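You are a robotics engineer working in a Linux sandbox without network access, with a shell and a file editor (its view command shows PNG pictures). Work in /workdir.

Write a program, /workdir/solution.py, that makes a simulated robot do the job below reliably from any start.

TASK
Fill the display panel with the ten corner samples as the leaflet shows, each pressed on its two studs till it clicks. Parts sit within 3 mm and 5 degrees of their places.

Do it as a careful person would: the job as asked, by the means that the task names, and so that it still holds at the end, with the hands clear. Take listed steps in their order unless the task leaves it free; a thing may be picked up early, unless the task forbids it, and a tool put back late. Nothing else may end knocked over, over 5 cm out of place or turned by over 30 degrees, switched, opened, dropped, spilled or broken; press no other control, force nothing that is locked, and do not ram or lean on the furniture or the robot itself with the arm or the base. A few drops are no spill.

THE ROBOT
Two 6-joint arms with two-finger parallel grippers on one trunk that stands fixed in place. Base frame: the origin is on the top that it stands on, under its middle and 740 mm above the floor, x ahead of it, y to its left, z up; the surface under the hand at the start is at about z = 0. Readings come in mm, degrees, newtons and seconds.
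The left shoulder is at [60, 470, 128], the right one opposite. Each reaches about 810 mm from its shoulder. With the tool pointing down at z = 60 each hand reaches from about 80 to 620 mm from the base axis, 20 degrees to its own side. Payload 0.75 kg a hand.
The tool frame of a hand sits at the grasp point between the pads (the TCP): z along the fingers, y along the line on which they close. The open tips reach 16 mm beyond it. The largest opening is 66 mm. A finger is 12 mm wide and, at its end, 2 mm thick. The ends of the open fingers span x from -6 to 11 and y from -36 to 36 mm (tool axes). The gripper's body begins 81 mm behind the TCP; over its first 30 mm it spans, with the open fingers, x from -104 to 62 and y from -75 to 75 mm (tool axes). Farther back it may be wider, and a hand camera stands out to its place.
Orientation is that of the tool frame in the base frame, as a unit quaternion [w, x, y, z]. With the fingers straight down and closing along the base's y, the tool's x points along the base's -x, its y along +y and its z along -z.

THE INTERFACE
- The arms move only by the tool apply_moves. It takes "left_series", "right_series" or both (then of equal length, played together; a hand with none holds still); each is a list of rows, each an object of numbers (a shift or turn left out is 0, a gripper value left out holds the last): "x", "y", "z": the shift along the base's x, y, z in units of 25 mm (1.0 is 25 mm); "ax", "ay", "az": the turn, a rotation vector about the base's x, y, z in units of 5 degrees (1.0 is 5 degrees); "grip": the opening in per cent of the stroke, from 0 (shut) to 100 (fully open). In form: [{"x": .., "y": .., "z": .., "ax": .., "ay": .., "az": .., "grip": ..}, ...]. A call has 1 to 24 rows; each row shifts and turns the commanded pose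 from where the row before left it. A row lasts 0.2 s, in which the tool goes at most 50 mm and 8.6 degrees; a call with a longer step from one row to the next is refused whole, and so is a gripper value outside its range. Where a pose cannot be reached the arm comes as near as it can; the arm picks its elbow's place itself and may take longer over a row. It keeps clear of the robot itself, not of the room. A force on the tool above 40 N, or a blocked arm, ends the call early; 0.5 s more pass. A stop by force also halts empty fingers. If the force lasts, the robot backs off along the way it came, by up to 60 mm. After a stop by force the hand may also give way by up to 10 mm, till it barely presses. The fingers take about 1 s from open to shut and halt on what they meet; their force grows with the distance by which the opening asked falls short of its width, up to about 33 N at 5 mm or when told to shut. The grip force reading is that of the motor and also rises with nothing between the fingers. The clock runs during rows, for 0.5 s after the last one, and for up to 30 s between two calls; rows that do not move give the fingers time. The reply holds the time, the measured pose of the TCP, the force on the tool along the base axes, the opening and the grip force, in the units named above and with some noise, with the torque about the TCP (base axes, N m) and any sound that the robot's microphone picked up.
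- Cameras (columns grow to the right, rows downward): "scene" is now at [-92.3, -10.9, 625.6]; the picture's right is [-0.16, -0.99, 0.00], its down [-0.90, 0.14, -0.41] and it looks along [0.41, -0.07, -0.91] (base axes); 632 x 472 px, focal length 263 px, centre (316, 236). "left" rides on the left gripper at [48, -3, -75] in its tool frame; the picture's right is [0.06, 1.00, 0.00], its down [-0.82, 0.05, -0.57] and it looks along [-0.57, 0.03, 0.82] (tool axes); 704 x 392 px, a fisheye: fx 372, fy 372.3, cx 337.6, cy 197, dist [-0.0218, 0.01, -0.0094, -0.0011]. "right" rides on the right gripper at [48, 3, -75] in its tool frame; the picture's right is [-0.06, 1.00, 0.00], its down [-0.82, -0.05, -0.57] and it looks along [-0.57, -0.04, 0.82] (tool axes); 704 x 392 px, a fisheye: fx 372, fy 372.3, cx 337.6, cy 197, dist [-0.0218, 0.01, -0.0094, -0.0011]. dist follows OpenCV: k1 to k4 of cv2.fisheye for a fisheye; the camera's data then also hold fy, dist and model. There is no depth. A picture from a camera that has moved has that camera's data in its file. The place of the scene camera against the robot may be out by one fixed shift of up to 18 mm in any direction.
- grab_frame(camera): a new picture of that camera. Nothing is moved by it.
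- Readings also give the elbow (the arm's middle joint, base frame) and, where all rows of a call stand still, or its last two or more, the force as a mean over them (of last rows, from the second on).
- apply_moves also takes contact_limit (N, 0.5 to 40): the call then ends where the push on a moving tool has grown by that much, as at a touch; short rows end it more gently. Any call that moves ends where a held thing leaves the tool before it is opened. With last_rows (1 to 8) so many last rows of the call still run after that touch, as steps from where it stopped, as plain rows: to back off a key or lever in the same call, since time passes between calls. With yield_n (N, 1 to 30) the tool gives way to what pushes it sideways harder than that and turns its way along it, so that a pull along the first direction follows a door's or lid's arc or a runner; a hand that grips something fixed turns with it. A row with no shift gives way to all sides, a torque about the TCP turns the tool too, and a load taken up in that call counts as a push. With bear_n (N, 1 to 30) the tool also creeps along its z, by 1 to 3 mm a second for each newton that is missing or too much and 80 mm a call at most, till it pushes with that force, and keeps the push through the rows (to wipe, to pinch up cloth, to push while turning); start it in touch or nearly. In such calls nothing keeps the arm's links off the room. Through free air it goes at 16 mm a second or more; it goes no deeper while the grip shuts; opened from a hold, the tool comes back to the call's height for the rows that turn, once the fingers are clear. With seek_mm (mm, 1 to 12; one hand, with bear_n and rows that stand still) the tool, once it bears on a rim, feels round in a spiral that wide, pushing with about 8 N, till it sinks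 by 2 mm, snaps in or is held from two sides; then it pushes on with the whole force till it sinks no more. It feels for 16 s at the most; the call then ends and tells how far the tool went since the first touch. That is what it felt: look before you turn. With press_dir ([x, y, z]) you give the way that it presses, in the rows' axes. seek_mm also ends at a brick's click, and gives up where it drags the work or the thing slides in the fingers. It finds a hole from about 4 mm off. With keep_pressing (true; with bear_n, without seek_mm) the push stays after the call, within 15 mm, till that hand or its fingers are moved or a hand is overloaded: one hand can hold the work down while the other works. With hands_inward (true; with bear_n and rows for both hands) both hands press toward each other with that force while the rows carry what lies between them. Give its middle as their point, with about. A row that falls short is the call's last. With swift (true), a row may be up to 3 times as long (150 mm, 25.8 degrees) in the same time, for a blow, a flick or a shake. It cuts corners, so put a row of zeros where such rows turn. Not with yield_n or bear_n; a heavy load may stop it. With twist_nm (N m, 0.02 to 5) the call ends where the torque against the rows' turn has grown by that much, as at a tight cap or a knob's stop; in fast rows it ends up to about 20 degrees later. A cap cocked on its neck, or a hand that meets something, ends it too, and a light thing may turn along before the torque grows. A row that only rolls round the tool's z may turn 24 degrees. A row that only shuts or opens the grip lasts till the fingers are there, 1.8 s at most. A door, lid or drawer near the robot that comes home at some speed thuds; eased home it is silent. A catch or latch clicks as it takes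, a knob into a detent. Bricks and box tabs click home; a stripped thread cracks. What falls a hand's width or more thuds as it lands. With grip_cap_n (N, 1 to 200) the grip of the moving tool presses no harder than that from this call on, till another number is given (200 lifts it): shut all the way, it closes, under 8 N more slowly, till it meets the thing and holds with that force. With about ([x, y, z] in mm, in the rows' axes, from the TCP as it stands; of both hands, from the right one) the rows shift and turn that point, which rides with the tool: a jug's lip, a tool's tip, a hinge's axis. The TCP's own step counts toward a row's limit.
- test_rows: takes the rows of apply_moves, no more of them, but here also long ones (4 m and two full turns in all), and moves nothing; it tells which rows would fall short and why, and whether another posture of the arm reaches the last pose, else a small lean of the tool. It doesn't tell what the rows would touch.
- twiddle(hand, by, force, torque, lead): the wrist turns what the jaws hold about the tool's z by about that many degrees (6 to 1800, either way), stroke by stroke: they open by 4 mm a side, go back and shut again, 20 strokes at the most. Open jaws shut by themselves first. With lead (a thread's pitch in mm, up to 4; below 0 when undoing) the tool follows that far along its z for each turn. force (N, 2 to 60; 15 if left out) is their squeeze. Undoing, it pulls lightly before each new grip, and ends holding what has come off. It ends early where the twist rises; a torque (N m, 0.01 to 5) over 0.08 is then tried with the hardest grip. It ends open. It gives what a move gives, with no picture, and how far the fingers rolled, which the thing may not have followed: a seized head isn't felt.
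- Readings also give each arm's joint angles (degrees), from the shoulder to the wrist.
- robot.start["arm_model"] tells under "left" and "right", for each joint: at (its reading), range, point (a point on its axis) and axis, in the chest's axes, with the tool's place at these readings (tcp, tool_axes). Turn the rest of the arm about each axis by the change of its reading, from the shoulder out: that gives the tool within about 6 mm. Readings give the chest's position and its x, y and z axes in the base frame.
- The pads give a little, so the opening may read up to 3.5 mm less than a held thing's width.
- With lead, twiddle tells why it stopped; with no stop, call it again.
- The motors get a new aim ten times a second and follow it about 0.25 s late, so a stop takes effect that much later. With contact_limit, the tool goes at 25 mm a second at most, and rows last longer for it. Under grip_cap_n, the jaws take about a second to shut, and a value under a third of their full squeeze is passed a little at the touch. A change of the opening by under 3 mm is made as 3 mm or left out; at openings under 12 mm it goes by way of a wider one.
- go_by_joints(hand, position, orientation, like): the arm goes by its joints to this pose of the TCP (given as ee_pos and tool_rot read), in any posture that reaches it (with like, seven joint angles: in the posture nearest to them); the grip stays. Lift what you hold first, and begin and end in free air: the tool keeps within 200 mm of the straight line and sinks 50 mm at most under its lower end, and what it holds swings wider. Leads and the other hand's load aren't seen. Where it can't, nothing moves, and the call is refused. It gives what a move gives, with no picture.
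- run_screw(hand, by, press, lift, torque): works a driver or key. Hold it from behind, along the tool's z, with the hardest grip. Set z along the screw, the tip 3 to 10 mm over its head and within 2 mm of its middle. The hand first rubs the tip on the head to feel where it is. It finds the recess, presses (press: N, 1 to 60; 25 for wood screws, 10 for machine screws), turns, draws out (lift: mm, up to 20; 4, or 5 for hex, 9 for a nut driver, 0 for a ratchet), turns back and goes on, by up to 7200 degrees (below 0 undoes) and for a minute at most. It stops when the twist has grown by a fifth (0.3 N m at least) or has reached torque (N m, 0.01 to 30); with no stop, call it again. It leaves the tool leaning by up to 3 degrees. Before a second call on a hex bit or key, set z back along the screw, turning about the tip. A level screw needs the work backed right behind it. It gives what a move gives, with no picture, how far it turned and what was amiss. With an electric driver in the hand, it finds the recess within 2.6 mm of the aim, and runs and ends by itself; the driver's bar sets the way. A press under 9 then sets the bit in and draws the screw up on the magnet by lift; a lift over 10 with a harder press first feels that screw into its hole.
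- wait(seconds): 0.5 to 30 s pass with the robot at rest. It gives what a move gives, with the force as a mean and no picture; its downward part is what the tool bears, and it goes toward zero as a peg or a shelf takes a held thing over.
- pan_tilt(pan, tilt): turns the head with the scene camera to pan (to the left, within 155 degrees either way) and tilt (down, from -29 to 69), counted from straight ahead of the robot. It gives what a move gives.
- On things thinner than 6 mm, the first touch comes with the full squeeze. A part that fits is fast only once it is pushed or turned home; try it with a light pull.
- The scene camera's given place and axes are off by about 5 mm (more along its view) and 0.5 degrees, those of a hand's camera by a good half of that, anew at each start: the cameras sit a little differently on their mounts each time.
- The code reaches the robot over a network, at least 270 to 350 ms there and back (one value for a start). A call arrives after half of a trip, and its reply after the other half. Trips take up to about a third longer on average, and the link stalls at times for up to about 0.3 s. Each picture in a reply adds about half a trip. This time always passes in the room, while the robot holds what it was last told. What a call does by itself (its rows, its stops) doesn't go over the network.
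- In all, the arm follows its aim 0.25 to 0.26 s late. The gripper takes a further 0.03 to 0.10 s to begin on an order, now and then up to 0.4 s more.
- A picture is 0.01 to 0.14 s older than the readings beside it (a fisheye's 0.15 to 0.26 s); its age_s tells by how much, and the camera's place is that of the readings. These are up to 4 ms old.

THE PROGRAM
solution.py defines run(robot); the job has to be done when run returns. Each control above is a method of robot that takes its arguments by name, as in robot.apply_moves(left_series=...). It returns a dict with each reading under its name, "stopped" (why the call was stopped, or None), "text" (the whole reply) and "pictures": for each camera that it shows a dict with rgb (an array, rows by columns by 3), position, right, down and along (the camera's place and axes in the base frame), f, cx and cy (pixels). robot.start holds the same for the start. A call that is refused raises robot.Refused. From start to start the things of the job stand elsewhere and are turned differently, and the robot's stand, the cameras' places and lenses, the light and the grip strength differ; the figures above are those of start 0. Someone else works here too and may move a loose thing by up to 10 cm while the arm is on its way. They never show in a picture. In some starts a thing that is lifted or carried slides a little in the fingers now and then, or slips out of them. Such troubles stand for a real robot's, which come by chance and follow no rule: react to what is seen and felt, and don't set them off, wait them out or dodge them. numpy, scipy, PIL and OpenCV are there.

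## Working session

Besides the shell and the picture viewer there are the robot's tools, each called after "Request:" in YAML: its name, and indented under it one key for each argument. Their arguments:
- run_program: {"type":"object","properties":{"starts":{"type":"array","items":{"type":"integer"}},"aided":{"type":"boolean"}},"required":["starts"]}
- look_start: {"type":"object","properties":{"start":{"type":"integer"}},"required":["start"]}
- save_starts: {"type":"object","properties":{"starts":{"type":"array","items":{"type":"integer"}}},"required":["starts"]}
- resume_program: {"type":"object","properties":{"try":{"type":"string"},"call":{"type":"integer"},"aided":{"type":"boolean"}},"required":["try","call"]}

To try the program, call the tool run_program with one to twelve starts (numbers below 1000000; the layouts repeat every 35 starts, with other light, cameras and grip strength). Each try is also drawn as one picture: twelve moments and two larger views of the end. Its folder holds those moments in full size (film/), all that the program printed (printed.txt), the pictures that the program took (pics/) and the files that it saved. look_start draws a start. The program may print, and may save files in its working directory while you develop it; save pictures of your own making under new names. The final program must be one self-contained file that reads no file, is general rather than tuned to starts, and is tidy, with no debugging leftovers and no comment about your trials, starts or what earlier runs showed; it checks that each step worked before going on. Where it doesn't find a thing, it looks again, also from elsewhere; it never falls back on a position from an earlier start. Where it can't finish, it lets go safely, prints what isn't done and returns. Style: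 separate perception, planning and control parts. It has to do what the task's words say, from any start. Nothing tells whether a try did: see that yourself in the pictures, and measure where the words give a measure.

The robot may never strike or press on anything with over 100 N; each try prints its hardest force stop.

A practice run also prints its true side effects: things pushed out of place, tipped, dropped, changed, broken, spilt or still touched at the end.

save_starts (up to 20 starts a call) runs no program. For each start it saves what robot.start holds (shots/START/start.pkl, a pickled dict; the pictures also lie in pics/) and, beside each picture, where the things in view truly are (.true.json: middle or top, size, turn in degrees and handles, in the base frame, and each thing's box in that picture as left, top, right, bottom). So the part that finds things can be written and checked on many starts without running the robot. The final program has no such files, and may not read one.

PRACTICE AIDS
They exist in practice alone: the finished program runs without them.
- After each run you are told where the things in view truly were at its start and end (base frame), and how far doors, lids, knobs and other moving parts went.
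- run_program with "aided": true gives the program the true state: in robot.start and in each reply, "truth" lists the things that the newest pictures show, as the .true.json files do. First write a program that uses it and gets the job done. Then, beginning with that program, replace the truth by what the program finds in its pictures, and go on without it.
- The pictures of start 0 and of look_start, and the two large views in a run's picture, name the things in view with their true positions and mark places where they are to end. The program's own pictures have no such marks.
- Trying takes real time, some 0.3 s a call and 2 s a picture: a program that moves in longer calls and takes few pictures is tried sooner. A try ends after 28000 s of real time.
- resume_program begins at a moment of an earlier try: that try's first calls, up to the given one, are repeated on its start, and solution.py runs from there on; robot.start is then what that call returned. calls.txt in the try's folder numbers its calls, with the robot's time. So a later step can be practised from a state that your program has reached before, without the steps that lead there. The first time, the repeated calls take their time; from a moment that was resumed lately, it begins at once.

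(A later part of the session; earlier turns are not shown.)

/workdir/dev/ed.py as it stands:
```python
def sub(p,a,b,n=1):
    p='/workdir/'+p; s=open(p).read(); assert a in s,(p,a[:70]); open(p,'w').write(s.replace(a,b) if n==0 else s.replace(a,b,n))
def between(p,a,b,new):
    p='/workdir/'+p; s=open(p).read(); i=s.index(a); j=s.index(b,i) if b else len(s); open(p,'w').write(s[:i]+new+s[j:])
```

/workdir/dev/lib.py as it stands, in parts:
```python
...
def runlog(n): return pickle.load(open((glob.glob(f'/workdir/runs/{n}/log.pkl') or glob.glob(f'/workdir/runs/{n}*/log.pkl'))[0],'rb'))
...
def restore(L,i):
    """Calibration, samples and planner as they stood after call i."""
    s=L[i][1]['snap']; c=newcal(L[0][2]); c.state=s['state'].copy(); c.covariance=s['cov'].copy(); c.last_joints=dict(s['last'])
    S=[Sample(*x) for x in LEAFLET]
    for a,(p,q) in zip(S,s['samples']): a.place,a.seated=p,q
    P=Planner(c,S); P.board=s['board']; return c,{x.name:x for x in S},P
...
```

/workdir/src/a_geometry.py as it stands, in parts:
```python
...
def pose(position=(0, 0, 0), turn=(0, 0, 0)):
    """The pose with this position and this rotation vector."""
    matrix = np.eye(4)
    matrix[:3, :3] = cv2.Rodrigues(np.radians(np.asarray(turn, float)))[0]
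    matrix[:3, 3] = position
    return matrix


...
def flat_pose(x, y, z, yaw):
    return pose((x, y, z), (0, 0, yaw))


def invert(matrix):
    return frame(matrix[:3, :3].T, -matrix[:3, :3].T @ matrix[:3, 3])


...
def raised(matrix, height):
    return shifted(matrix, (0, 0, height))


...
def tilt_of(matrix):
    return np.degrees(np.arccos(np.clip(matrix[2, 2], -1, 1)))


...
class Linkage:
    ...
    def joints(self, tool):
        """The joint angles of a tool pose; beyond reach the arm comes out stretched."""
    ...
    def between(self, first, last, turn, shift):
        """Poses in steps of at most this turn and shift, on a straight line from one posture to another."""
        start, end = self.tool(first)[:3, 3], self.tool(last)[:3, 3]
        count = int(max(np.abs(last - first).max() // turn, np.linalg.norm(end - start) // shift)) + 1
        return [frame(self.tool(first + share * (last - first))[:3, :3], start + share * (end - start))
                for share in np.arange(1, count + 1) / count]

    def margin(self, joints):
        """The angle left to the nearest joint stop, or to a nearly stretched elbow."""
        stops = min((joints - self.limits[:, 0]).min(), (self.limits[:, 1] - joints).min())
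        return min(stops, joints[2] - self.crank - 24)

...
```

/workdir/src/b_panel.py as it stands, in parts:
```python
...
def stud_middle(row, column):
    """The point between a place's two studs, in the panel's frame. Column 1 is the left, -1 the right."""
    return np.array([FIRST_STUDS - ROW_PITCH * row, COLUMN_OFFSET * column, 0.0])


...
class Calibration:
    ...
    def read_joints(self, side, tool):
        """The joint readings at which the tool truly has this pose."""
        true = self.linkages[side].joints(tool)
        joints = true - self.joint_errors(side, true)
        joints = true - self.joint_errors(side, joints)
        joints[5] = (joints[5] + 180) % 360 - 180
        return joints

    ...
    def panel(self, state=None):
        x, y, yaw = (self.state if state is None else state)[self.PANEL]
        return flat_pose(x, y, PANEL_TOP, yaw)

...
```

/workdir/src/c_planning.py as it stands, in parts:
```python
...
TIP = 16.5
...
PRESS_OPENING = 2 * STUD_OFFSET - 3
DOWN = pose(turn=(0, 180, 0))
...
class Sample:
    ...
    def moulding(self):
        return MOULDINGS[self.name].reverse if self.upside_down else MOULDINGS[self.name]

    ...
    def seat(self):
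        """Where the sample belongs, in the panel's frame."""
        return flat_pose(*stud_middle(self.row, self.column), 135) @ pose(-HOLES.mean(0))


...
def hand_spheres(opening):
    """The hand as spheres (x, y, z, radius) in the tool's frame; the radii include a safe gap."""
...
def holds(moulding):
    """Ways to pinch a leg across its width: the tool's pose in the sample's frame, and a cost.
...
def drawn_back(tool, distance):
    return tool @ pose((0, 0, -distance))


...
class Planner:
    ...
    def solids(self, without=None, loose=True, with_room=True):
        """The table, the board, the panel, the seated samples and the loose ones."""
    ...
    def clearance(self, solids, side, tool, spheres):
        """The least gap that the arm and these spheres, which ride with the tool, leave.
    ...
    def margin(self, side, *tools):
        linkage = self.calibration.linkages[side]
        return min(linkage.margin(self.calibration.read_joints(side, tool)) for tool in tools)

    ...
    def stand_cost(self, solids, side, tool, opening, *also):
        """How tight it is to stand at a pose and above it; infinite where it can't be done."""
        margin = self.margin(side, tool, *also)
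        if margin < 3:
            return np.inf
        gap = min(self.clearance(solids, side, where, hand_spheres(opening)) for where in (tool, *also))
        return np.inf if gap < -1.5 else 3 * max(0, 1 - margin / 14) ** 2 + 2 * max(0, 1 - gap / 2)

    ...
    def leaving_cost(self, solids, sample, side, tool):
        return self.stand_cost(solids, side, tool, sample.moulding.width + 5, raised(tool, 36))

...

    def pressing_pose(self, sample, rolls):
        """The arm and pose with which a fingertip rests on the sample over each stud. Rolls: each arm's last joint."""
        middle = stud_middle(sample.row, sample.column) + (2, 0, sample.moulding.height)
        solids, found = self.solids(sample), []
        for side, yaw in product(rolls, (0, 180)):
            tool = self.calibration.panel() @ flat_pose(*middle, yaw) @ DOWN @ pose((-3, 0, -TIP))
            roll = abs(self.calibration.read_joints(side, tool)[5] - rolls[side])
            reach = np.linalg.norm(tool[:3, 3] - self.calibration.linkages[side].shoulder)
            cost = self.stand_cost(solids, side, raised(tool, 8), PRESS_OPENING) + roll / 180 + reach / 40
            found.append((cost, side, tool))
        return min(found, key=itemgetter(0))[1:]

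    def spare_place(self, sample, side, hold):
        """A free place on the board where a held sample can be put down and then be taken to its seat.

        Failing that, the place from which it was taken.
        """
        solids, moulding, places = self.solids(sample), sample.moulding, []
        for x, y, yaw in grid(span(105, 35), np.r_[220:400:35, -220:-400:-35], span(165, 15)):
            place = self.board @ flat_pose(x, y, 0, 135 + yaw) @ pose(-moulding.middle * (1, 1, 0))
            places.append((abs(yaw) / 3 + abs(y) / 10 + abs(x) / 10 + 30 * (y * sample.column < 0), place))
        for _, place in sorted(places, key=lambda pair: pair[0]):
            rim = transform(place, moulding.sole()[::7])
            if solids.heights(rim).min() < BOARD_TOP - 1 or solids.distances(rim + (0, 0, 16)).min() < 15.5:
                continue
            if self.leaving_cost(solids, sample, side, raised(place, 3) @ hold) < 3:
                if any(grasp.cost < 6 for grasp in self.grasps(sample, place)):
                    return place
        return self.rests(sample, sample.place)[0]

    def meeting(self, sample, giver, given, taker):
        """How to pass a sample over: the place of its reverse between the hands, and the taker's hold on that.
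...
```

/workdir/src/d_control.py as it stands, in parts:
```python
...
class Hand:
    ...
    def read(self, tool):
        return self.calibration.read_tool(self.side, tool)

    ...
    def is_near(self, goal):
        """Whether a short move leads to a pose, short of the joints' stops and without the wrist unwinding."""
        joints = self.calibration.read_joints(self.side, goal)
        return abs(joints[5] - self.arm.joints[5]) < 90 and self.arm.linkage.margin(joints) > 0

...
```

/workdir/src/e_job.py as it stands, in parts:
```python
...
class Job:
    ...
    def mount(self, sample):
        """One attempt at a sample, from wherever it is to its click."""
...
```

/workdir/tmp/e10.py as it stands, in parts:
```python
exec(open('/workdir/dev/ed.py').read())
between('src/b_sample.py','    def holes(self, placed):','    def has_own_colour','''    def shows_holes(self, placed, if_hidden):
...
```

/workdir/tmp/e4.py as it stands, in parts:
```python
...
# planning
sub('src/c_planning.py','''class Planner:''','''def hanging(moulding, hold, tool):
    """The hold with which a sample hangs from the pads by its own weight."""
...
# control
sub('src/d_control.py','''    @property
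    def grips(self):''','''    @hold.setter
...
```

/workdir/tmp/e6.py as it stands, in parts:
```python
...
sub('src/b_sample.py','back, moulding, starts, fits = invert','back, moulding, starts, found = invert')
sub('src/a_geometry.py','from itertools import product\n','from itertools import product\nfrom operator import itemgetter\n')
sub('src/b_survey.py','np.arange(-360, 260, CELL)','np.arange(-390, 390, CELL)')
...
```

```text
  File "solution.py", line 2195, in persist
    step()
    ~~~~^^
  File "solution.py", line 2249, in g
    try: r=f(*a,**k)
           ~^^^^^^^^
  File "solution.py", line 2155, in mount
    hand = self.get_hold(sample)
  File "solution.py", line 2314, in get_flip
    if _fate(s)!='flip': return _get(j,s)
                                ~~~~^^^^^
  File "solution.py", line 2072, in get_hold
    self.take(sample)
    ~~~~~~~~~^^^^^^^^
  File "solution.py", line 2249, in g
    try: r=f(*a,**k)
           ~^^^^^^^^
  File "solution.py", line 1972, in take
    hand, hold = self.approach(sample)
                 ~~~~~~~~~~~~~^^^^^^^^
  File "solution.py", line 1959, in approach
    hand, hold = self.choose_grasp(sample)
                 ~~~~~~~~~~~~~~~~~^^^^^^^^
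  File "solution.py", line 2256, in g
    after(r,*a,**k); return r
    ~~~~~^^^^^^^^^^
  File "solution.py", line 2277, in <lambda>
    wrap(Job,'choose_grasp',lambda r,j,s:R.say('==',s.name,r[0].side,'at',mid(s),'hold',r[1][:3,3],'lean',round(180-tilt_of(r[1])),'flipped',bool(r[1][:2,0].sum()>0),'UPSIDE'*s.upside_down))
                                                                                                                                                                      ~~~~~~~~^~~~~~~~~~~~~~
TypeError: can't multiply sequence by non-int of type 'numpy.bool'

start 21: the program ran to its end; ended at 604 s after 326 calls; force stops 0; side effects: none; picture: runs/034_start21/film.png
truly, at the start (base frame, mm): gold corner sample middle [417.0, 345.0, 19.0], turned -78.0 degrees; black corner sample middle [464.0, 210.0, 18.0], turned -89.0 degrees; red corner sample middle [358.0, -240.0, 18.0], turned -77.0 degrees; white corner sample middle [358.0, 210.0, 18.0], turned -91.0 degrees; green corner sample middle [254.0, -240.0, 18.0], turned -92.0 degrees; blue corner sample middle [228.0, -373.0, 19.0], turned 54.0 degrees; silver corner sample middle [419.0, -374.0, 18.0], turned -74.0 degrees; brown corner sample middle [185.0, 207.0, 18.0], turned 5.0 degrees; pink corner sample middle [236.0, 380.0, 18.0], turned 69.0 degrees; orange corner sample middle [538.0, -314.0, 14.0], turned -59.0 degrees; display panel middle [357.0, -15.0, 20.0], turned -90.0 degrees; sample job board middle [357.0, -15.0, 5.0], turned -90.0 degrees; leaflet middle [638.0, 20.0, 133.0], turned -91.0 degrees; yellow shirt middle [424.0, 509.0, 36.0], its own corners (two of the hem, then the upper outer ends) [[319.0, 494.0, 6.0], [407.0, 469.0, 6.0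], [493.0, 448.0, 12.0], [353.0, 565.0, 5.0]], the middle of its top edge [525.0, 559.0, 12.0], 21% lying open; shirt tray middle [422.0, 505.0, 45.0], turned -90.0 degrees
truly, at the end (base frame, mm): gold corner sample middle [448.0, 49.0, 35.0], turned -90.0 degrees; black corner sample middle [400.0, 49.0, 34.0], turned -90.0 degrees; red corner sample middle [349.0, 49.0, 34.0], turned -90.0 degrees; white corner sample middle [298.0, 49.0, 34.0], turned -90.0 degrees; green corner sample middle [249.0, 48.0, 34.0], turned -90.0 degrees; blue corner sample middle [449.0, -79.0, 35.0], turned -89.0 degrees; silver corner sample middle [400.0, -79.0, 34.0], turned -90.0 degrees; brown corner sample middle [348.0, -79.0, 35.0], turned -90.0 degrees; pink corner sample middle [300.0, -79.0, 34.0], turned -90.0 degrees; orange corner sample middle [249.0, -80.0, 34.0], turned -90.0 degrees; yellow shirt middle [424.0, 509.0, 36.0], its own corners (two of the hem, then the upper outer ends) [[319.0, 494.0, 6.0], [407.0, 469.0, 6.0], [493.0, 448.0, 12.0], [353.0, 565.0, 5.0]], the middle of its top edge [525.0, 559.0, 12.0], 21% lying open; shirt tray middle [422.0, 505.0, 45.0], turned -90.0 degrees; display panel middle [356.0, -15.0, 20.0], turned -90.0 degrees; sample job board middle [357.0, -15.0, 5.0], turned -90.0 degrees
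All ten samples have clicked onto the panel.

start 28: the program crashed; ended at 274 s after 116 calls; force stops 0; side effects: none; picture: runs/034_start28/film.png
truly, at the start (base frame, mm): gold corner sample middle [362.0, 347.0, 19.0], turned 107.0 degrees; black corner sample middle [464.0, 210.0, 18.0], turned -89.0 degrees; red corner sample middle [330.0, -244.0, 18.0], turned -166.0 degrees; white corner sample middle [358.0, 210.0, 18.0], turned -91.0 degrees; green corner sample middle [200.0, -236.0, 18.0], turned 86.0 degrees; blue corner sample middle [302.0, -446.0, 18.0], turned -100.0 degrees; silver corner sample middle [441.0, -456.0, 16.0], turned 74.0 degrees; brown corner sample middle [188.0, 189.0, 19.0], turned 165.0 degrees; pink corner sample middle [239.0, 316.0, 18.0], turned 166.0 degrees; orange corner sample middle [474.0, -276.0, 18.0], turned -88.0 degrees; display panel middle [357.0, -15.0, 20.0], turned -90.0 degrees; sample job board middle [357.0, -15.0, 5.0], turned -90.0 degrees; leaflet middle [639.0, -55.0, 133.0], turned -90.0 degrees
truly, at the end (base frame, mm): gold corner sample middle [449.0, 49.0, 35.0], turned -90.0 degrees; black corner sample middle [464.0, 210.0, 18.0], turned -89.0 degrees; red corner sample middle [330.0, -244.0, 18.0], turned -166.0 degrees; white corner sample middle [358.0, 210.0, 18.0], turned -91.0 degrees; green corner sample middle [200.0, -236.0, 18.0], turned 86.0 degrees; blue corner sample middle [450.0, -79.0, 35.0], turned -90.0 degrees; silver corner sample middle [448.0, -211.0, 18.0], turned 34.0 degrees; brown corner sample middle [188.0, 189.0, 19.0], turned 165.0 degrees; pink corner sample middle [239.0, 316.0, 18.0], turned 166.0 degrees; orange corner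 sample middle [474.0, -276.0, 18.0], turned -88.0 degrees; yellow shirt middle [424.0, 509.0, 36.0], its own corners (two of the hem, then the upper outer ends) [[319.0, 494.0, 6.0], [407.0, 469.0, 6.0], [493.0, 448.0, 12.0], [353.0, 565.0, 5.0]], the middle of its top edge [525.0, 559.0, 12.0], 21% lying open; shirt tray middle [422.0, 505.0, 45.0], turned -90.0 degrees; display panel middle [357.0, -15.0, 20.0], turned -90.0 degrees; sample job board middle [357.0, -15.0, 5.0], turned -90.0 degrees; leaflet middle [639.0, -55.0, 133.0], turned -90.0 degrees
The silver sample: staged.
Traceback (most recent call last):
  File "solution.py", line 2294, in run
    try: plain_run(R)
         ~~~~~~~~~^^^
  File "solution.py", line 2220, in run
    job.do()
    ~~~~~~^^
  File "solution.py", line 2212, in do
    if not self.persist(f"The {sample.name} sample", step, recovery):
           ~~~~~~~~~~~~^^^^^^^^^^^^^^^^^^^^^^^^^^^^^^^^^^^^^^^^^^^^^
  File "solution.py", line 2195, in persist
    step()
    ~~~~^^
  File "solution.py", line 2249, in g
    try: r=f(*a,**k)
           ~^^^^^^^^
  File "solution.py", line 2155, in mount
    hand = self.get_hold(sample)
  File "solution.py", line 2314, in get_flip
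    if _fate(s)!='flip': return _get(j,s)
                                ~~~~^^^^^
  File "solution.py", line 2065, in get_hold
    self.take(sample)
    ~~~~~~~~~^^^^^^^^
  File "solution.py", line 2249, in g
    try: r=f(*a,**k)
           ~^^^^^^^^
  File "solution.py", line 1972, in take
    hand, hold = self.approach(sample)
                 ~~~~~~~~~~~~~^^^^^^^^
  File "solution.py", line 1959, in approach
    hand, hold = self.choose_grasp(sample)
                 ~~~~~~~~~~~~~~~~~^^^^^^^^
  File "solution.py", line 2256, in g
    after(r,*a,**k); return r
    ~~~~~^^^^^^^^^^
  File "solution.py", line 2277, in <lambda>
    wrap(Job,'choose_grasp',lambda r,j,s:R.say('==',s.name,r[0].side,'at',mid(s),'hold',r[1][:3,3],'lean',round(180-tilt_of(r[1])),'flipped',bool(r[1][:2,0].sum()>0),'UPSIDE'*s.upside_down))
                                                                                                                                                                      ~~~~~~~~^~~~~~~~~~~~~~
TypeError: can't multiply sequence by non-int of type 'numpy.bool'
```

```bash
cd /workdir && sed -i "s/'UPSIDE'\*s.upside_down/'UPSIDE'*int(s.upside_down)/" dev/harness.py && grep -h FELL runs/034_*/trace.txt | cut -c12-120; echo; for s in 0 6 2; do echo "=== $s"; grep -v -E "holes|press|done|panel " runs/034_start$s/trace.txt | grep -v -E "^ *(File|~|Trace|after|wrap|r=|try|step|hand|if|self|job|Type)" | tail -n 32 | cut -c1-190; done
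```

```text
 FELL blue ([299.0, -229.0, 19.0], -111.0, 0, [9.0, 28.0])
 FELL gold ([460.0, 263.0, 31.0], -3.0, 32, [-11.0, 72.0])
 FELL orange ([274.0, -203.0, 18.0], 15.0, 180, [9.0, 27.0])
 FELL blue ([381.0, -339.0, 28.0], 169.0, 26, [-8.0, 64.0])
 FELL silver ([415.0, -215.0, 32.0], -97.0, 28, [9.0, 56.0])
 FELL black ([452.0, 160.0, 18.0], 34.0, 180, [9.0, 27.0])
 FELL silver ([448.0, -211.0, 18.0], 34.0, 0, [9.0, 26.0])
 FELL blue ([283.0, -283.0, 19.0], 10.0, 180, [9.0, 28.0])
 FELL gold ([414.0, 306.0, 19.0], -111.0, 0, [9.0, 29.0])
 FELL black ([405.0, 105.0, 43.0], -78.0, 37, [6.0, 80.0])
 FELL blue ([326.0, -282.0, 31.0], 143.0, 35, [-13.0, 74.0])
 FELL black ([441.0, 129.0, 29.0], -30.0, 32, [-11.0, 69.0])
 FELL red ([317.0, -97.0, 51.0], -105.0, 24, [23.0, 79.0])
 FELL pink ([260.0, 164.0, 23.0], -89.0, 15, [-1.0, 47.0])
 FELL orange ([364.0, -186.0, 18.0], -45.0, 0, [9.0, 27.0])
 FELL green ([101.0, -182.0, 9.0], 177.0, 0, [0.0, 18.0])

=== 0
 25    60   lying blue True 0.8 276 moved [-8.1  3.8  1.5  2.5  0.6  3.7] z,tilt [ 5.8 11. ] ([202.0, -476.0, 14.0], 124.0, 10, [-7.0, 34.0])
 31    68   took gap [35.9  9.9  4.8] w 20.3
 32    73    ! apply_moves stopped in row 10 (right hand): the held thing left the tool; the commanded pose is now the measured one  
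 32    73 SETBACK in mount the right hand was stopped: stopped in row 10 (right hand): the held thing left the tool; the commanded pose is now the measured one
 38    82 survey [] [358.8 -16.8   0.1]
 39    82 == blue right at [ 271.8 -347.8   18.3   36.2    0. ] hold [36.  10.5 21.5] lean 0 flipped False 
 41    89   lying blue True 0.83 260 moved [ 0.1  2.   1.3 -1.2  0.1 -0.4] z,tilt [10.3  1.2] ([270.0, -348.0, 19.0], 171.0, 0, [9.0, 28.0])
 41    89   tumbled blue True 0.83 260 at [ 270.6 -346.1   19.6   35.8    1.2] ([270.0, -348.0, 19.0], 171.0, 0, [9.0, 28.0])
 41    89   lying blue True 0.72 163 moved [ 0.4  1.8  0.3 -0.4  2.2 -0.1] z,tilt [9.3 2.3] ([270.0, -348.0, 19.0], 171.0, 0, [9.0, 28.0])
 41    89   tumbled blue True 0.74 168 at [ 270.9 -346.2   19.9   35.8    3.4] ([270.0, -348.0, 19.0], 171.0, 0, [9.0, 28.0])
 41    89   HOLES False 0.71
 47   114   took gap [36.5  9.9  3.9] w 20.3
 60   136    ! apply_moves  snap 
 66   148 == gold left at [454.5 344.1  19.  -35.8   0. ] hold [42.  11.5 21.5] lean 0 flipped True 
 70   156   lying gold True 0.93 225 moved [ 1.9  2.7  1.5  0.1 -0.2 -1.3] z,tilt [10.5  0.2] ([452.0, 347.0, 19.0], 98.0, 0, [9.0, 29.0])
 76   164   took gap [41.6 11.2  3.8] w 22.4
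 81   175   held True 0.93 165 slid [ 1.3 -0.1  7.6 -1.2 -0.  -0.2]
 89   189 SETBACK in mount the left arm is at the end of its reach
 91   193 survey [] [357.4 -16.6   0.1]
 92   193 == gold left at [448.   48.4  35.  135.2   0. ] hold [42.  11.5 21.5] lean 0 flipped True 
 94   200   lying gold True 0.92 227 moved [-0.6  1.5  1.7 -0.1 -0.1  0.1] z,tilt [26.7  0.1] ([450.0, 49.0, 36.0], -90.0, 0, [26.0, 46.0])
 94   200   lying gold True 0.68 145 moved [-1.   1.5 -0.2 -0.2 -0.9  0.2] z,tilt [24.8  0.9] ([450.0, 49.0, 36.0], -90.0, 0, [26.0, 46.0])
 94   200   tumbled gold True 0.74 160 at [447.7  46.6  35.2 135.5   3. ] ([450.0, 49.0, 36.0], -90.0, 0, [26.0, 46.0])
 94   200   HOLES False 0.71
 96   212 SETBACK in mount the left arm is at the end of its reach
 98   216 survey [] [357.5 -17.2   0. ]
 99   216 EXC Traceback (most recent call last):

 99   216 Traceback (most recent call last):

 99   216 snaps 1 pops 0
 99   216 end real 348
=== 6
188   417 SETBACK in mount staged
190   421 survey [] [353.1 -14.2   0. ]
190   421 SETBACK in choose_grasp no grasp reaches it
191   421 survey [] [353.1 -14.2   0. ]
192   421 == black left at [423.6 126.1  37.9 149.5  32.6] hold [ 9.  33.  21.5] lean 0 flipped False 
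194   431   lying black False 0.49 76 moved [-6.8  7.3 -5.3 -0.5  1.2  5.9] z,tilt [29.  32.3] ([405.0, 105.0, 43.0], -78.0, 37, [6.0, 80.0])
194   431   tumbled black True 0.53 89 at [424.8 112.8  36.2 157.5  33. ] ([405.0, 105.0, 43.0], -78.0, 37, [6.0, 80.0])
194   431   lying black False 0.42 85 moved [-5.2  6.5 -4.8  3.2 -2.6  6.3] z,tilt [28.9 35.5] ([405.0, 105.0, 43.0], -78.0, 37, [6.0, 80.0])
194   431   tumbled black False 0.53 95 at [467.8 111.5  58.  159.1  25.1] ([405.0, 105.0, 43.0], -78.0, 37, [6.0, 80.0])
194   431   evidence black -12.4
196   444   lying black False 0.5 104 moved [-6.6  7.  -5.4  0.3 -0.4  7.1] z,tilt [28.7 32.9] ([405.0, 105.0, 43.0], -78.0, 37, [6.0, 80.0])
196   444   tumbled black False 0.5 104 at [424.8 115.2  37.7 155.3  32.9] ([405.0, 105.0, 43.0], -78.0, 37, [6.0, 80.0])
196   444   lying black False 0.47 109 moved [-38.5  13.9 -14.7   2.7   1.7  -2.1] z,tilt [27.9 35.7] ([405.0, 105.0, 43.0], -78.0, 37, [6.0, 80.0])
196   444   tumbled black False 0.58 87 at [460.8 124.9  49.5 160.7  40.6] ([405.0, 105.0, 43.0], -78.0, 37, [6.0, 80.0])
196   444   evidence black -inf
196   444   anywhere False
196   444 SETBACK in take it isn't where it was seen
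198   466 survey [] [353.1 -14.2   0. ]
198   466 SETBACK in choose_grasp no grasp reaches it
199   466 survey [] [353.1 -14.2   0. ]
200   466 == black left at [423.6 126.1  37.9 149.5  32.6] hold [44.9  9.  22.3] lean 10 flipped True 
202   474   lying black False 0.38 92 moved [-29.7   6.9  -7.8   1.2   2.4  -9.9] z,tilt [29.1 34.5] ([405.0, 105.0, 43.0], -78.0, 37, [6.0, 80.0])
202   474   tumbled black True 0.91 186 at [398.8 104.5  40.2 146.1  36.1] ([405.0, 105.0, 43.0], -78.0, 37, [6.0, 80.0])
202   474   lying black False 0.39 109 moved [-22.9  -5.6  -1.    0.9  -6.3  21.3] z,tilt [27.5 34. ] ([405.0, 105.0, 43.0], -78.0, 37, [6.0, 80.0])
202   474   tumbled black True 0.72 153 at [435.2 138.7  70.1 148.3  36.7] ([405.0, 105.0, 43.0], -78.0, 37, [6.0, 80.0])
202   474   HOLES False 0.62
204   492 EXC Traceback (most recent call last):

204   492 Traceback (most recent call last):

204   492 snaps 3 pops 0
204   492 end real 876
=== 2
100   183   turned over silver ([324.0, 6.0, 182.0], 177.0, 95, [135.0, 229.0]) gap [32.7  9.8  6. ] w 18.2
107   202   put down
107   202   FLIPPED silver ([327.0, 314.0, 18.0], 90.0, 180, [9.0, 26.0])
107   202 SETBACK in mount staged
111   210 survey [] [359.5 -16.1   0. ]
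112   210 == silver right at [ 232.8 -175.9   24.   -89.8   14.8] hold [34.   9.5 21.5] lean 0 flipped False 
114   216   lying silver True 0.77 77 moved [-17.6 -10.6   4.6   8.1   3.    1.3] z,tilt [15.3 14.2] ([327.0, 314.0, 18.0], 90.0, 180, [9.0, 26.0])
114   216   tumbled silver True 0.82 81 at [ 229.8 -154.6   27.6  -90.7    5. ] ([327.0, 314.0, 18.0], 90.0, 180, [9.0, 26.0])
114   216   lying silver False 0.57 96 moved [-14.7 -18.3   2.8   1.6  -1.    0.1] z,tilt [14.4 15.9] ([327.0, 314.0, 18.0], 90.0, 180, [9.0, 26.0])
114   216   tumbled silver False 0.7 114 at [ 215.7 -148.8   40.9  -91.4    7.1] ([327.0, 314.0, 18.0], 90.0, 180, [9.0, 26.0])
114   216   evidence silver -inf
116   229   lying silver True 0.83 91 moved [-21.2  -3.1   7.3  -2.   25.6  -1.1] z,tilt [17. 11.] ([327.0, 314.0, 18.0], 90.0, 180, [9.0, 26.0])
116   229   tumbled silver True 0.83 91 at [ 229.5 -153.5   25.6  -91.3   11. ] ([327.0, 314.0, 18.0], 90.0, 180, [9.0, 26.0])
116   229   lying silver True 0.67 120 moved [-18.2  -2.3   5.4   3.8   1.8   1. ] z,tilt [16.  13.5] ([327.0, 314.0, 18.0], 90.0, 180, [9.0, 26.0])
116   229   tumbled silver False 0.68 118 at [ 211.6 -146.    46.6  -88.6   11.8] ([327.0, 314.0, 18.0], 90.0, 180, [9.0, 26.0])
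116   229   evidence silver 18.5
116   229   anywhere [ 229.1 -148.4   21.1   -0.5    5.5]
116   229   lying silver True 0.79 93 moved [ 0.   0.   0.1  0.2  0.1 -0. ] z,tilt [12.7  5.7] ([327.0, 314.0, 18.0], 90.0, 180, [9.0, 26.0])
116   229   tumbled silver True 0.85 52 at [ 235.  -118.    38.8   -3.5    8.6] ([327.0, 314.0, 18.0], 90.0, 180, [9.0, 26.0])
116   229   lying silver False 0.52 103 moved [ 0.9  7.3 10.  -8.2 16.1 -0.6] z,tilt [23.2 17.6] ([327.0, 314.0, 18.0], 90.0, 180, [9.0, 26.0])
116   229   tumbled silver True 0.84 51 at [ 231.8 -115.9   36.1   -3.    15. ] ([327.0, 314.0, 18.0], 90.0, 180, [9.0, 26.0])
116   229   evidence silver 17.6
116   229   HOLES False 0.7
118   258   lying silver True 0.62 94 moved [ 1.3  0.7  2.  -3.1  2.3 -0.7] z,tilt [18.8 14. ] ([327.0, 314.0, 18.0], 90.0, 180, [9.0, 26.0])
120   262 SETBACK in take the fingers missed it
125   271 survey [] [359.5 -16.1   0. ]
126   271 EXC Traceback (most recent call last):

126   271 Traceback (most recent call last):

126   271 snaps 2 pops 0
126   271 end real 444
```

```bash
cd /workdir && sed -n '/^ 76 /,/^ 91 /p' runs/034_start0/trace.txt | cut -c1-170; grep -B4 "end of its reach" runs/034_start17/trace.txt runs/033_start8/trace.txt | cut -c1-200; cat > tmp/q9.py <<'EOF'
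exec(open('/workdir/dev/lib.py').read())
for run,i,name in (('034_start0',89,'gold'),('034_start0',96,'gold')):
    L=runlog(run); c,S,P=restore(L,i)
    for j in range(i-3,i+1): print(j,L[j][0],L[j][2].get('left_joint angles'),L[j][2].get('left_ee_pos'))
    s=S[name]; middle = stud_middle(s.row, s.column) + (2, 0, s.moulding.height)
    for side,yaw in product(('left','right'),(0,180)):
        tool = c.panel() @ flat_pose(*middle, yaw) @ DOWN @ pose((-3, 0, -TIP))
        print(side,yaw,c.read_joints(side,tool),P.margin(side,tool),P.stand_cost(P.solids(s),side,raised(tool,8),PRESS_OPENING))
print(c.linkages['left'].limits)
EOF
python tmp/q9.py
```

```text
 76   164   took gap [41.6 11.2  3.8] w 22.4
 79   173   holes [-0.6  1.6 34.4 -0.6  1.6 34.2] (74, 1.0) F [-5.5  6.  -1.2]
 81   175   held True 0.93 165 slid [ 1.3 -0.1  7.6 -1.2 -0.  -0.2]
 81   175   holes [ 0.5 -0.3  2.5  0.4 -0.4  1.7] (58, 0.98) F [ 0.9 -1.   1.5]
 83   179   press left in grip False [ 0.3  0.7 20. ] w 21.7
 89   189 SETBACK in mount the left arm is at the end of its reach
 91   193 survey [] [357.4 -16.6   0.1]
runs/034_start17/trace.txt- 31    68   took gap [34.3 10.5  7.6] w 20.3
runs/034_start17/trace.txt- 31    68   meeting right [ 43.7  21.1 108.9 107.6  58.4 -92.7] left [ -56.5    5.   120.2 -154.    22.1 -152.8] [43.7 10.5 22.4] 28
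runs/034_start17/trace.txt- 33    75   held True 0.89 288 slid [ 0.9 -0.3 -3.7  0.   3.7  0. ]
runs/034_start17/trace.txt- 36    86   offered [-0.5 -0.5  3.3  0.3  1.5 -0. ]
runs/034_start17/trace.txt: 40    99 SETBACK in turn_over the left arm is at the end of its reach
--
runs/033_start8/trace.txt-229   530   holes [ 7.  -0.3  5.5  6.9 -0.4  6.6] (53, 1.0) F [ 2.3 -2.6 16.2]
runs/033_start8/trace.txt-230   548   seek F [-0.6  0.8  9.6] False
runs/033_start8/trace.txt-231   548   held True 0.94 167 slid [ 1.3  0.   0.   0.5 -6.8  0.1]
runs/033_start8/trace.txt-231   548   holes [ 6.5 -0.2  4.2  7.2  0.1  9.2] (52, 1.0) F [-0.6  0.8  9.6]
runs/033_start8/trace.txt:233   552 SETBACK in mount the left arm is at the end of its reach
86 apply_moves [45.9, 47.6, 0.0, 43.5, -0.3, 90.7, 0.5] [446.8, 71.6, 81.0]
87 apply_moves [45.9, 47.6, 0.0, 42.1, -0.3, 92.3, 0.5] [446.7, 71.7, 88.5]
88 grab_frame None None
89 apply_moves [47.1, 54.3, 0.0, 30.7, -0.6, 95.1, 46.7] [454.1, 49.1, 81.3]
left 0 [-47.07  54.02  35.27   0.55  91.32 -46.59] 0.04791877591370053 inf
left 180 [-47.51  52.25  38.68   0.55  89.68 132.97] 3.4582839809225305 inf
right 0 [ 52.63  67.39  10.93   1.28 101.33  52.27] -24.30355524275859 inf
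right 180 [  53.05   67.33   10.93    1.28  101.39 -127.31] -24.303535279199412 inf
93 apply_moves [46.1, 40.9, 0.0, 52.8, -0.6, 86.6, 0.6] [436.0, 82.5, 96.4]
94 grab_frame None None
95 grab_frame None None
96 apply_moves [47.2, 55.2, 0.0, 28.7, -0.6, 96.2, 46.5] [454.3, 47.0, 82.0]
left 0 [-47.11  54.36  34.63   0.53  91.62 -46.6 ] -0.5955984535869945 inf
left 180 [-47.54  52.55  38.11   0.53  89.95 132.96] 2.8813273420406276 inf
right 0 [ 52.56  67.36  10.98   1.28 101.32  52.23] -24.254231518510018 inf
right 180 [  52.98   67.3    10.98    1.28  101.38 -127.35] -24.25421251114492 inf
[[-175.  175.]
 [-104.   70.]
 [   2.  178.]
 [-175.  175.]
 [-105.  126.]
 [-175.  175.]]
```

```bash
cd /workdir && cat > tmp/e11.py <<'EOF'
exec(open('/workdir/dev/ed.py').read())
sub('src/a_geometry.py','''or to a nearly stretched elbow."""''','''or to a nearly stretched elbow or wrist."""''')
sub('src/a_geometry.py','return min(stops, joints[2] - self.crank - 24)','return min(stops, joints[2] - self.crank - 24, joints[4] - 20)')
between('src/c_planning.py','    def pressing_pose','    def spare_place','''    def pressing_pose(self, sample, rolls):
        """The arm and pose with which a fingertip rests on the sample over each stud. Rolls: each arm's last joint.

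        At the end of its reach the hand leans back.
        """
        middle = stud_middle(sample.row, sample.column) + (2, 0, sample.moulding.height)
        solids, found = self.solids(sample), []
        for side, yaw, lean in product(rolls, (0, 180), (0, 6, 12)):
            tips = pose(middle + (lean / 4, 0, lean / 12), (0, -lean, 0)) @ pose(turn=(0, 0, yaw))
            tool = self.calibration.panel() @ tips @ DOWN @ pose((-3, 0, -TIP))
            roll = abs(self.calibration.read_joints(side, tool)[5] - rolls[side])
            reach = np.linalg.norm(tool[:3, 3] - self.calibration.linkages[side].shoulder)
            cost = self.stand_cost(solids, side, raised(tool, 8), PRESS_OPENING) + roll / 180 + reach / 40 + lean / 5
            found.append((cost, side, tool))
        return min(found, key=itemgetter(0))[1:]

''')
sub('src/d_control.py','self.arm.linkage.margin(joints) > 0','self.arm.linkage.margin(joints) > -3')
EOF
python tmp/e11.py; cat > tmp/q10.py <<'EOF'
exec(open('/workdir/dev/lib.py').read())
for run,i in (('034_start0',89),('034_start15',40),('034_start21',300)):
    L=runlog(run); c,S,P=restore(L,i)
    for s in S.values():
        side,tool=P.pressing_pose(s,dict(left=0,right=0)); print(s.name,side[0],round(180-tilt_of(tool)),round(P.margin(side,tool)),end=' | ')
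    print()
L=runlog('034_start0'); c,S,P=restore(L,89); s=S['red']; s.held=True
for up in (0,1):
  s.upside_down=bool(up)
  for g,t in (('left','right'),('right','left')):
    o=[]
    for hold,cost in holds(s.moulding):
        place,h=P.meeting(s,g,hold,t); a=place@s.moulding.flip@hold; o.append((round(P.margin(g,a,drawn_back(a,70))),round(P.margin(t,place@h,drawn_back(place@h,70)))))
    print(up,g,o)
  break
EOF
OMP_NUM_THREADS=1 timeout 400 python tmp/q10.py
```

```text
blue r 0 15 | gold l 6 11 | silver r 0 31 | black l 0 21 | brown r 0 39 | red l 0 34 | pink r 0 44 | white l 0 39 | orange r 0 45 | green l 0 44 | 
blue r 0 32 | gold l 0 -23 | silver r 0 41 | black r 6 11 | brown r 0 45 | red r 0 18 | pink r 0 42 | white r 0 29 | orange r 0 40 | green r 0 36 | 
blue r 0 18 | gold l 6 11 | silver r 0 33 | black l 0 21 | brown r 0 40 | red l 0 34 | pink r 0 44 | white l 0 40 | orange r 0 42 | green l 0 44 | 
0 left [(21, 40), (23, 40), (15, 40), (19, 41), (21, 40), (20, 40), (17, 40), (39, 40), (25, 40), (15, 40), (19, 41), (37, 40), (15, 40), (44, 40), (40, 23), (36, 23), (37, 23), (40, 23), (39, 23), (37, 23), (38, 23), (40, 23), (36, 23), (37, 23), (41, 23), (39, 23), (37, 23), (38, 23)]
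0 right [(40, 10), (38, 10), (40, 10), (44, 10), (39, 10), (39, 10), (34, 10), (39, 10), (38, 10), (41, 10), (45, 10), (39, 10), (40, 10), (35, 10), (10, 40), (29, 40), (19, 40), (11, 41), (32, 40), (12, 41), (25, 40), (39, 40), (25, 40), (10, 40), (11, 41), (37, 40), (16, 40), (45, 40)]
```

```bash
cd /workdir && sed -i 's/product(rolls, (0, 180), (0, 6, 12))/product(rolls, (0, 180), range(0, 31, 6))/; s/tips = pose(middle + (lean \/ 4, 0, lean \/ 12), (0, -lean, 0))/tips = pose(middle + (3 * bool(lean), 0, lean \/ 12), (0, -lean, 0))/' src/c_planning.py && sed -i '/^L=runlog(.034_start0.); c,S,P=restore(L,89); s=S/,$d' tmp/q10.py && OMP_NUM_THREADS=1 timeout 400 python tmp/q10.py; grep -h -A14 "== gold" runs/030_start15/trace.txt runs/022_start15/trace.txt 2>/dev/null | cut -c1-150 | head -30; for s in 1 9 11 17; do echo "=== $s"; grep -E "FELL|FLIPPED|HOLES|SETBACK|put down|turned over|anywhere|evidence" runs/034_start$s/trace.txt | grep -v staged | cut -c1-110; done
```

```text
blue r 0 15 | gold l 6 10 | silver r 0 31 | black l 0 21 | brown r 0 39 | red l 0 34 | pink r 0 44 | white l 0 39 | orange r 0 45 | green l 0 44 | 
blue r 0 32 | gold r 18 10 | silver r 0 41 | black r 6 11 | brown r 0 45 | red r 0 18 | pink r 0 42 | white r 0 29 | orange r 0 40 | green r 0 36 | 
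blue r 0 18 | gold l 6 10 | silver r 0 33 | black l 0 21 | brown r 0 40 | red l 0 34 | pink r 0 44 | white l 0 40 | orange r 0 42 | green l 0 44 | 
 56   118 == gold left at [480.3 310.3  19.   51.1   0. ] hold [44.9 11.5 22.3] lean 10 flipped True
 58   124   lying gold True 0.87 282 moved [ 2.7 -6.2  0.3  0.1 -0.  -1.7] z,tilt [9.3 0.1] ([486.0, 312.0, 19.0], -176.0, 0, [9.0, 29.0])
 64   131   took gap [43.3 11.7  4.3] w 22.3
 66   136   holes [ 1.9  1.1 35.4  2.1  1.3 35.7] (67, 0.89) F [-4.8  5.2 -1.2]
 70   141   holes [ 1.8 -0.4  9.6  1.8 -0.4  9.2] (48, 0.87) F [ 0.4 -0.5 -3. ]
 75   148   holes [ 0.6 -0.   2.3  0.7  0.   2.5] (42, 0.86) F [ 1.7 -2.3  2. ]
 81   156    ! apply_moves  snap 
 81   156   press left in grip True [ 0.9 -1.7 21.6] w 22.3
 85   161   done gold [355.1 -67.4   0. ] ([449.0, -1.0, 35.0], -90.0, 0, [25.0, 45.0]) ([357.0, -65.0, 20.0], -90.0, 0, [9.0, 31.0]) real 342
 87   166 == silver right at [ 464.7 -508.2   16.1  -83.9    8.5] hold [34.   9.5 21.5] lean 0 flipped False
 89   171   lying silver True 0.97 148 moved [-4.9 -1.4 -2.1 -1.3  1.2 -1.1] z,tilt [6.1 9.8] ([464.0, -500.0, 17.0], 50.0, 9, [-1.0, 35.0])
 95   178   took gap [31.8  9.6  3.7] w 18.0
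 98   187   holes [-3.4 -1.7 37.9 -3.5 -1.7 38. ] (124, 0.93) F [-2.5 -2.4 -0.5]
100   189   holes [-1.9 -1.  13.8 -1.9 -1.  13.6] (100, 0.94) F [0.9 1.  1.8]
105   196   holes [-2.5 -0.9  5.9 -2.5 -0.9  6.1] (96, 0.96) F [-4.  -3.4 13.8]
=== 1
 37    88   put down
 53   114   FELL blue ([299.0, -229.0, 19.0], -111.0, 0, [9.0, 28.0])
 58   123   HOLES False 0.78
 95   197   FELL gold ([460.0, 263.0, 31.0], -3.0, 32, [-11.0, 72.0])
100   207   HOLES False 0.77
145   291   turned over silver ([333.0, -1.0, 185.0], -180.0, 90, [139.0, 231.0]) gap [34.3  9.3  8. ] w 18.2
152   311   put down
152   311   FLIPPED silver ([389.0, 313.0, 18.0], 106.0, 180, [9.0, 26.0])
157   320 SETBACK in choose_grasp no grasp reaches it
162   333   HOLES True 0.96
181   377   turned over silver ([332.0, 2.0, 182.0], 179.0, 91, [135.0, 229.0]) gap [33.3  9.3  3.1] w 18.1
253   510   turned over brown ([336.0, 1.0, 185.0], 0.0, 89, [146.0, 225.0]) gap [37.7 11.2  5. ] w 22.2
259   524   put down
259   524   FLIPPED brown ([292.0, -271.0, 19.0], 90.0, 180, [9.0, 29.0])
266   540   HOLES True 0.89
286   593   turned over brown ([332.0, -3.0, 184.0], 0.0, 90, [144.0, 223.0]) gap [36.7 11.2  7.9] w 21.8
=== 9
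118   217   FELL black ([441.0, 129.0, 29.0], -30.0, 32, [-11.0, 69.0])
123   228   HOLES False 0.67
194   369   FELL red ([317.0, -97.0, 51.0], -105.0, 24, [23.0, 79.0])
200   384   HOLES False 0.74
239   456   put down
254   481   FELL pink ([260.0, 164.0, 23.0], -89.0, 15, [-1.0, 47.0])
259   490   HOLES False 0.54
308   580   turned over white ([337.0, 3.0, 182.0], 1.0, 90, [134.0, 230.0]) gap [10.8 37.2  4.1] w 21.2
314   594   put down
314   594   FLIPPED white ([356.0, -237.0, 18.0], 90.0, 180, [9.0, 27.0])
324   613   HOLES True 0.97
345   664   turned over white ([334.0, 2.0, 185.0], 1.0, 90, [131.0, 239.0]) gap [11.1 36.2  7.4] w 20.7
380   730   FELL orange ([364.0, -186.0, 18.0], -45.0, 0, [9.0, 27.0])
385   741   HOLES False 0.64
424   815   FELL green ([101.0, -182.0, 9.0], 177.0, 0, [0.0, 18.0])
429   828   HOLES False 0.87
=== 11
250   462   FELL orange ([274.0, -203.0, 18.0], 15.0, 180, [9.0, 27.0])
255   471   HOLES True 0.95
275   515   turned over orange ([334.0, 1.0, 188.0], 0.0, 90, [135.0, 242.0]) gap [33.9 10.7  6.5] w 19.8
=== 17
 40    99 SETBACK in turn_over the left arm is at the end of its reach
 55   133   turned over blue ([319.0, 1.0, 179.0], -179.0, 91, [140.0, 217.0]) gap [34.4 10.3  9.1] w 20.3
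 61   147   put down
 61   147   FLIPPED blue ([290.0, 346.0, 19.0], 104.0, 180, [9.0, 28.0])
 68   160   HOLES True 0.99
 88   208   turned over blue ([324.0, -1.0, 184.0], -180.0, 90, [145.0, 223.0]) gap [36.8 11.   4.5] w 20.3
128   286   turned over gold ([323.0, -3.0, 182.0], -1.0, 92, [143.0, 222.0]) gap [38.3 11.9  5.5] w 22.3
129   290 SETBACK in put_down the right hand was stopped: stopped in row 7 (right hand): the held thing left t
136   304   HOLES True 0.97
148   331   put down
148   331   FLIPPED gold ([324.0, 206.0, 19.0], 89.0, 180, [9.0, 29.0])
156   344   HOLES True 1.0
175   388   turned over gold ([325.0, 3.0, 180.0], -180.0, 90, [139.0, 220.0]) gap [38.5 11.9  5.1] w 22.3
181   401   put down
185   413   HOLES False 0.86
234   508   FELL silver ([415.0, -215.0, 32.0], -97.0, 28, [9.0, 56.0])
239   520   HOLES False 0.61
282   603   FELL black ([452.0, 160.0, 18.0], 34.0, 180, [9.0, 27.0])
287   615   HOLES True 0.96
306   662   turned over black ([327.0, -4.0, 186.0], -180.0, 90, [148.0, 225.0]) gap [34.   9.3  3.6] w 17.1
312   675   put down
316   687   HOLES False 0.74
328   715   put down
```

```bash
cd /workdir && sed -n '/^306 /,/^329 /p' runs/034_start17/trace.txt | cut -c1-170 | head -20; sed -n '/^12[5-9] /p;/^13[0-6] /p' runs/034_start17/trace.txt | cut -c1-170; cat > tmp/q11.py <<'EOF'
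exec(open('/workdir/dev/lib.py').read())
L=runlog('034_start17')
for i in (306,323):
    c,S,P=restore(L,i); s=S['black']; s.held=True; h=L[i][1]['snap']['hands']['right']; hold=invert(c.mount('right')@h[1]); seat=raised(c.panel()@s.seat,3)
    for hh in (hold,):
        t=seat@hh; print(i,hh[:3,3],180-tilt_of(hh),P.margin('right',t,raised(t,36)),P.clearance(P.solids(s),'right',t,hand_spheres(23)))
    for hh,cost in holds(s.moulding):
        t=raised(seat,-3)@hh; k=P.leaving_cost(P.solids(s),s,'right',t)
        if np.isfinite(k): print('   ',hh[:3,3],round(180-tilt_of(hh)),round(cost,1),round(k,1),round(P.margin('right',t,raised(t,36)),1),round(P.clearance(P.solids(s),'right',t,hand_spheres(23)),1))
EOF
python tmp/q11.py
```

```text
306   662   turned over black ([327.0, -4.0, 186.0], -180.0, 90, [148.0, 225.0]) gap [34.   9.3  3.6] w 17.1
312   675   put down
313   675 == black right at [ 321.6 -341.6   18.   134.2    0. ] hold [ 9.  38.6 22.6] lean 20 flipped False 
316   687   lying black True 0.84 99 moved [ 1.   1.7  0.8  0.7 -0.7  0.5] z,tilt [9.8 1. ] ([322.0, -343.0, 18.0], -90.0, 0, [9.0, 27.0])
316   687   tumbled black True 0.97 116 at [ 320.5 -340.6   15.5  134.6    4.5] ([322.0, -343.0, 18.0], -90.0, 0, [9.0, 27.0])
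316   687   lying black True 0.81 129 moved [ 1.2  1.7  0.8 -0.1  0.2  0.2] z,tilt [9.8 0.2] ([322.0, -343.0, 18.0], -90.0, 0, [9.0, 27.0])
316   687   tumbled black True 0.82 148 at [ 319.9 -342.1   19.8  134.3    2.2] ([322.0, -343.0, 18.0], -90.0, 0, [9.0, 27.0])
316   687   HOLES False 0.74
322   704   held True 0.99 117 slid [ 3.8  0.8 -5.1 -1.4 -5.1 -0.3]
322   704   took gap [ 8.8 33.7  0.9] w 17.4
328   715   put down
329   715 EXC Traceback (most recent call last):
128   286   turned over gold ([323.0, -3.0, 182.0], -1.0, 92, [143.0, 222.0]) gap [38.3 11.9  5.5] w 22.3
129   290    ! apply_moves stopped in row 7 (right hand): the held thing left the tool; the commanded pose is now the measured one  
129   290 SETBACK in put_down the right hand was stopped: stopped in row 7 (right hand): the held thing left the tool; the commanded pose is now the measured one
132   296 survey [] [362.5 -16.1  -0.7]
133   296 == gold left at [295.3 -35.2  35.   77.2   0. ] hold [44.9 11.5 22.3] lean 10 flipped True UPSIDE
136   304   lying gold True 0.97 196 moved [-1.9  1.5  1.5 -3.9  4.  -3.8] z,tilt [26.5  5.6] ([289.0, -39.0, 37.0], 29.0, 174, [24.0, 50.0])
136   304   lying gold True 0.62 154 moved [-3.1  1.7  1.2 -0.8  0.7 -3.6] z,tilt [26.2  1.1] ([289.0, -39.0, 37.0], 29.0, 174, [24.0, 50.0])
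136   304   tumbled gold True 0.75 187 at [293.4 -36.2  38.1  73.    6.8] ([289.0, -39.0, 37.0], 29.0, 174, [24.0, 50.0])
136   304   HOLES True 0.97
306 [33.89  9.26 20.13] 0.33588367193058843 -23.751454672293224 0.24518512125250203
    [ 9.   38.64 22.56] 20 2.0 2.4 10.8 -0.3
    [ 9.   40.75 22.39] 28 4.0 2.4 14.0 -0.4
    [ 9.   51.27 22.49] 15 5.8 0.4 10.0 1.8
    [ 9.   44.87 22.29] 10 2.5 2.8 5.1 0.4
    [ 9.   47.64 22.56] 20 4.0 0.5 25.8 1.5
    [ 9.   49.75 22.39] 28 6.0 0.4 20.3 1.6
    [ 9.   60.27 22.49] 15 7.8 0 23.4 3.5
323 [ 8.53 40.65 15.81] 25.09692751369522 11.855275980386182 -1.8398008693029242
    [ 9.   38.64 22.56] 20 2.0 2.4 10.8 -0.3
    [ 9.   40.75 22.39] 28 4.0 2.4 14.0 -0.4
    [ 9.   51.27 22.49] 15 5.8 0.4 10.0 1.8
    [ 9.   44.87 22.29] 10 2.5 2.8 5.1 0.4
    [ 9.   47.64 22.56] 20 4.0 0.5 25.8 1.5
    [ 9.   49.75 22.39] 28 6.0 0.4 20.3 1.6
    [ 9.   60.27 22.49] 15 7.8 0 23.4 3.5
```

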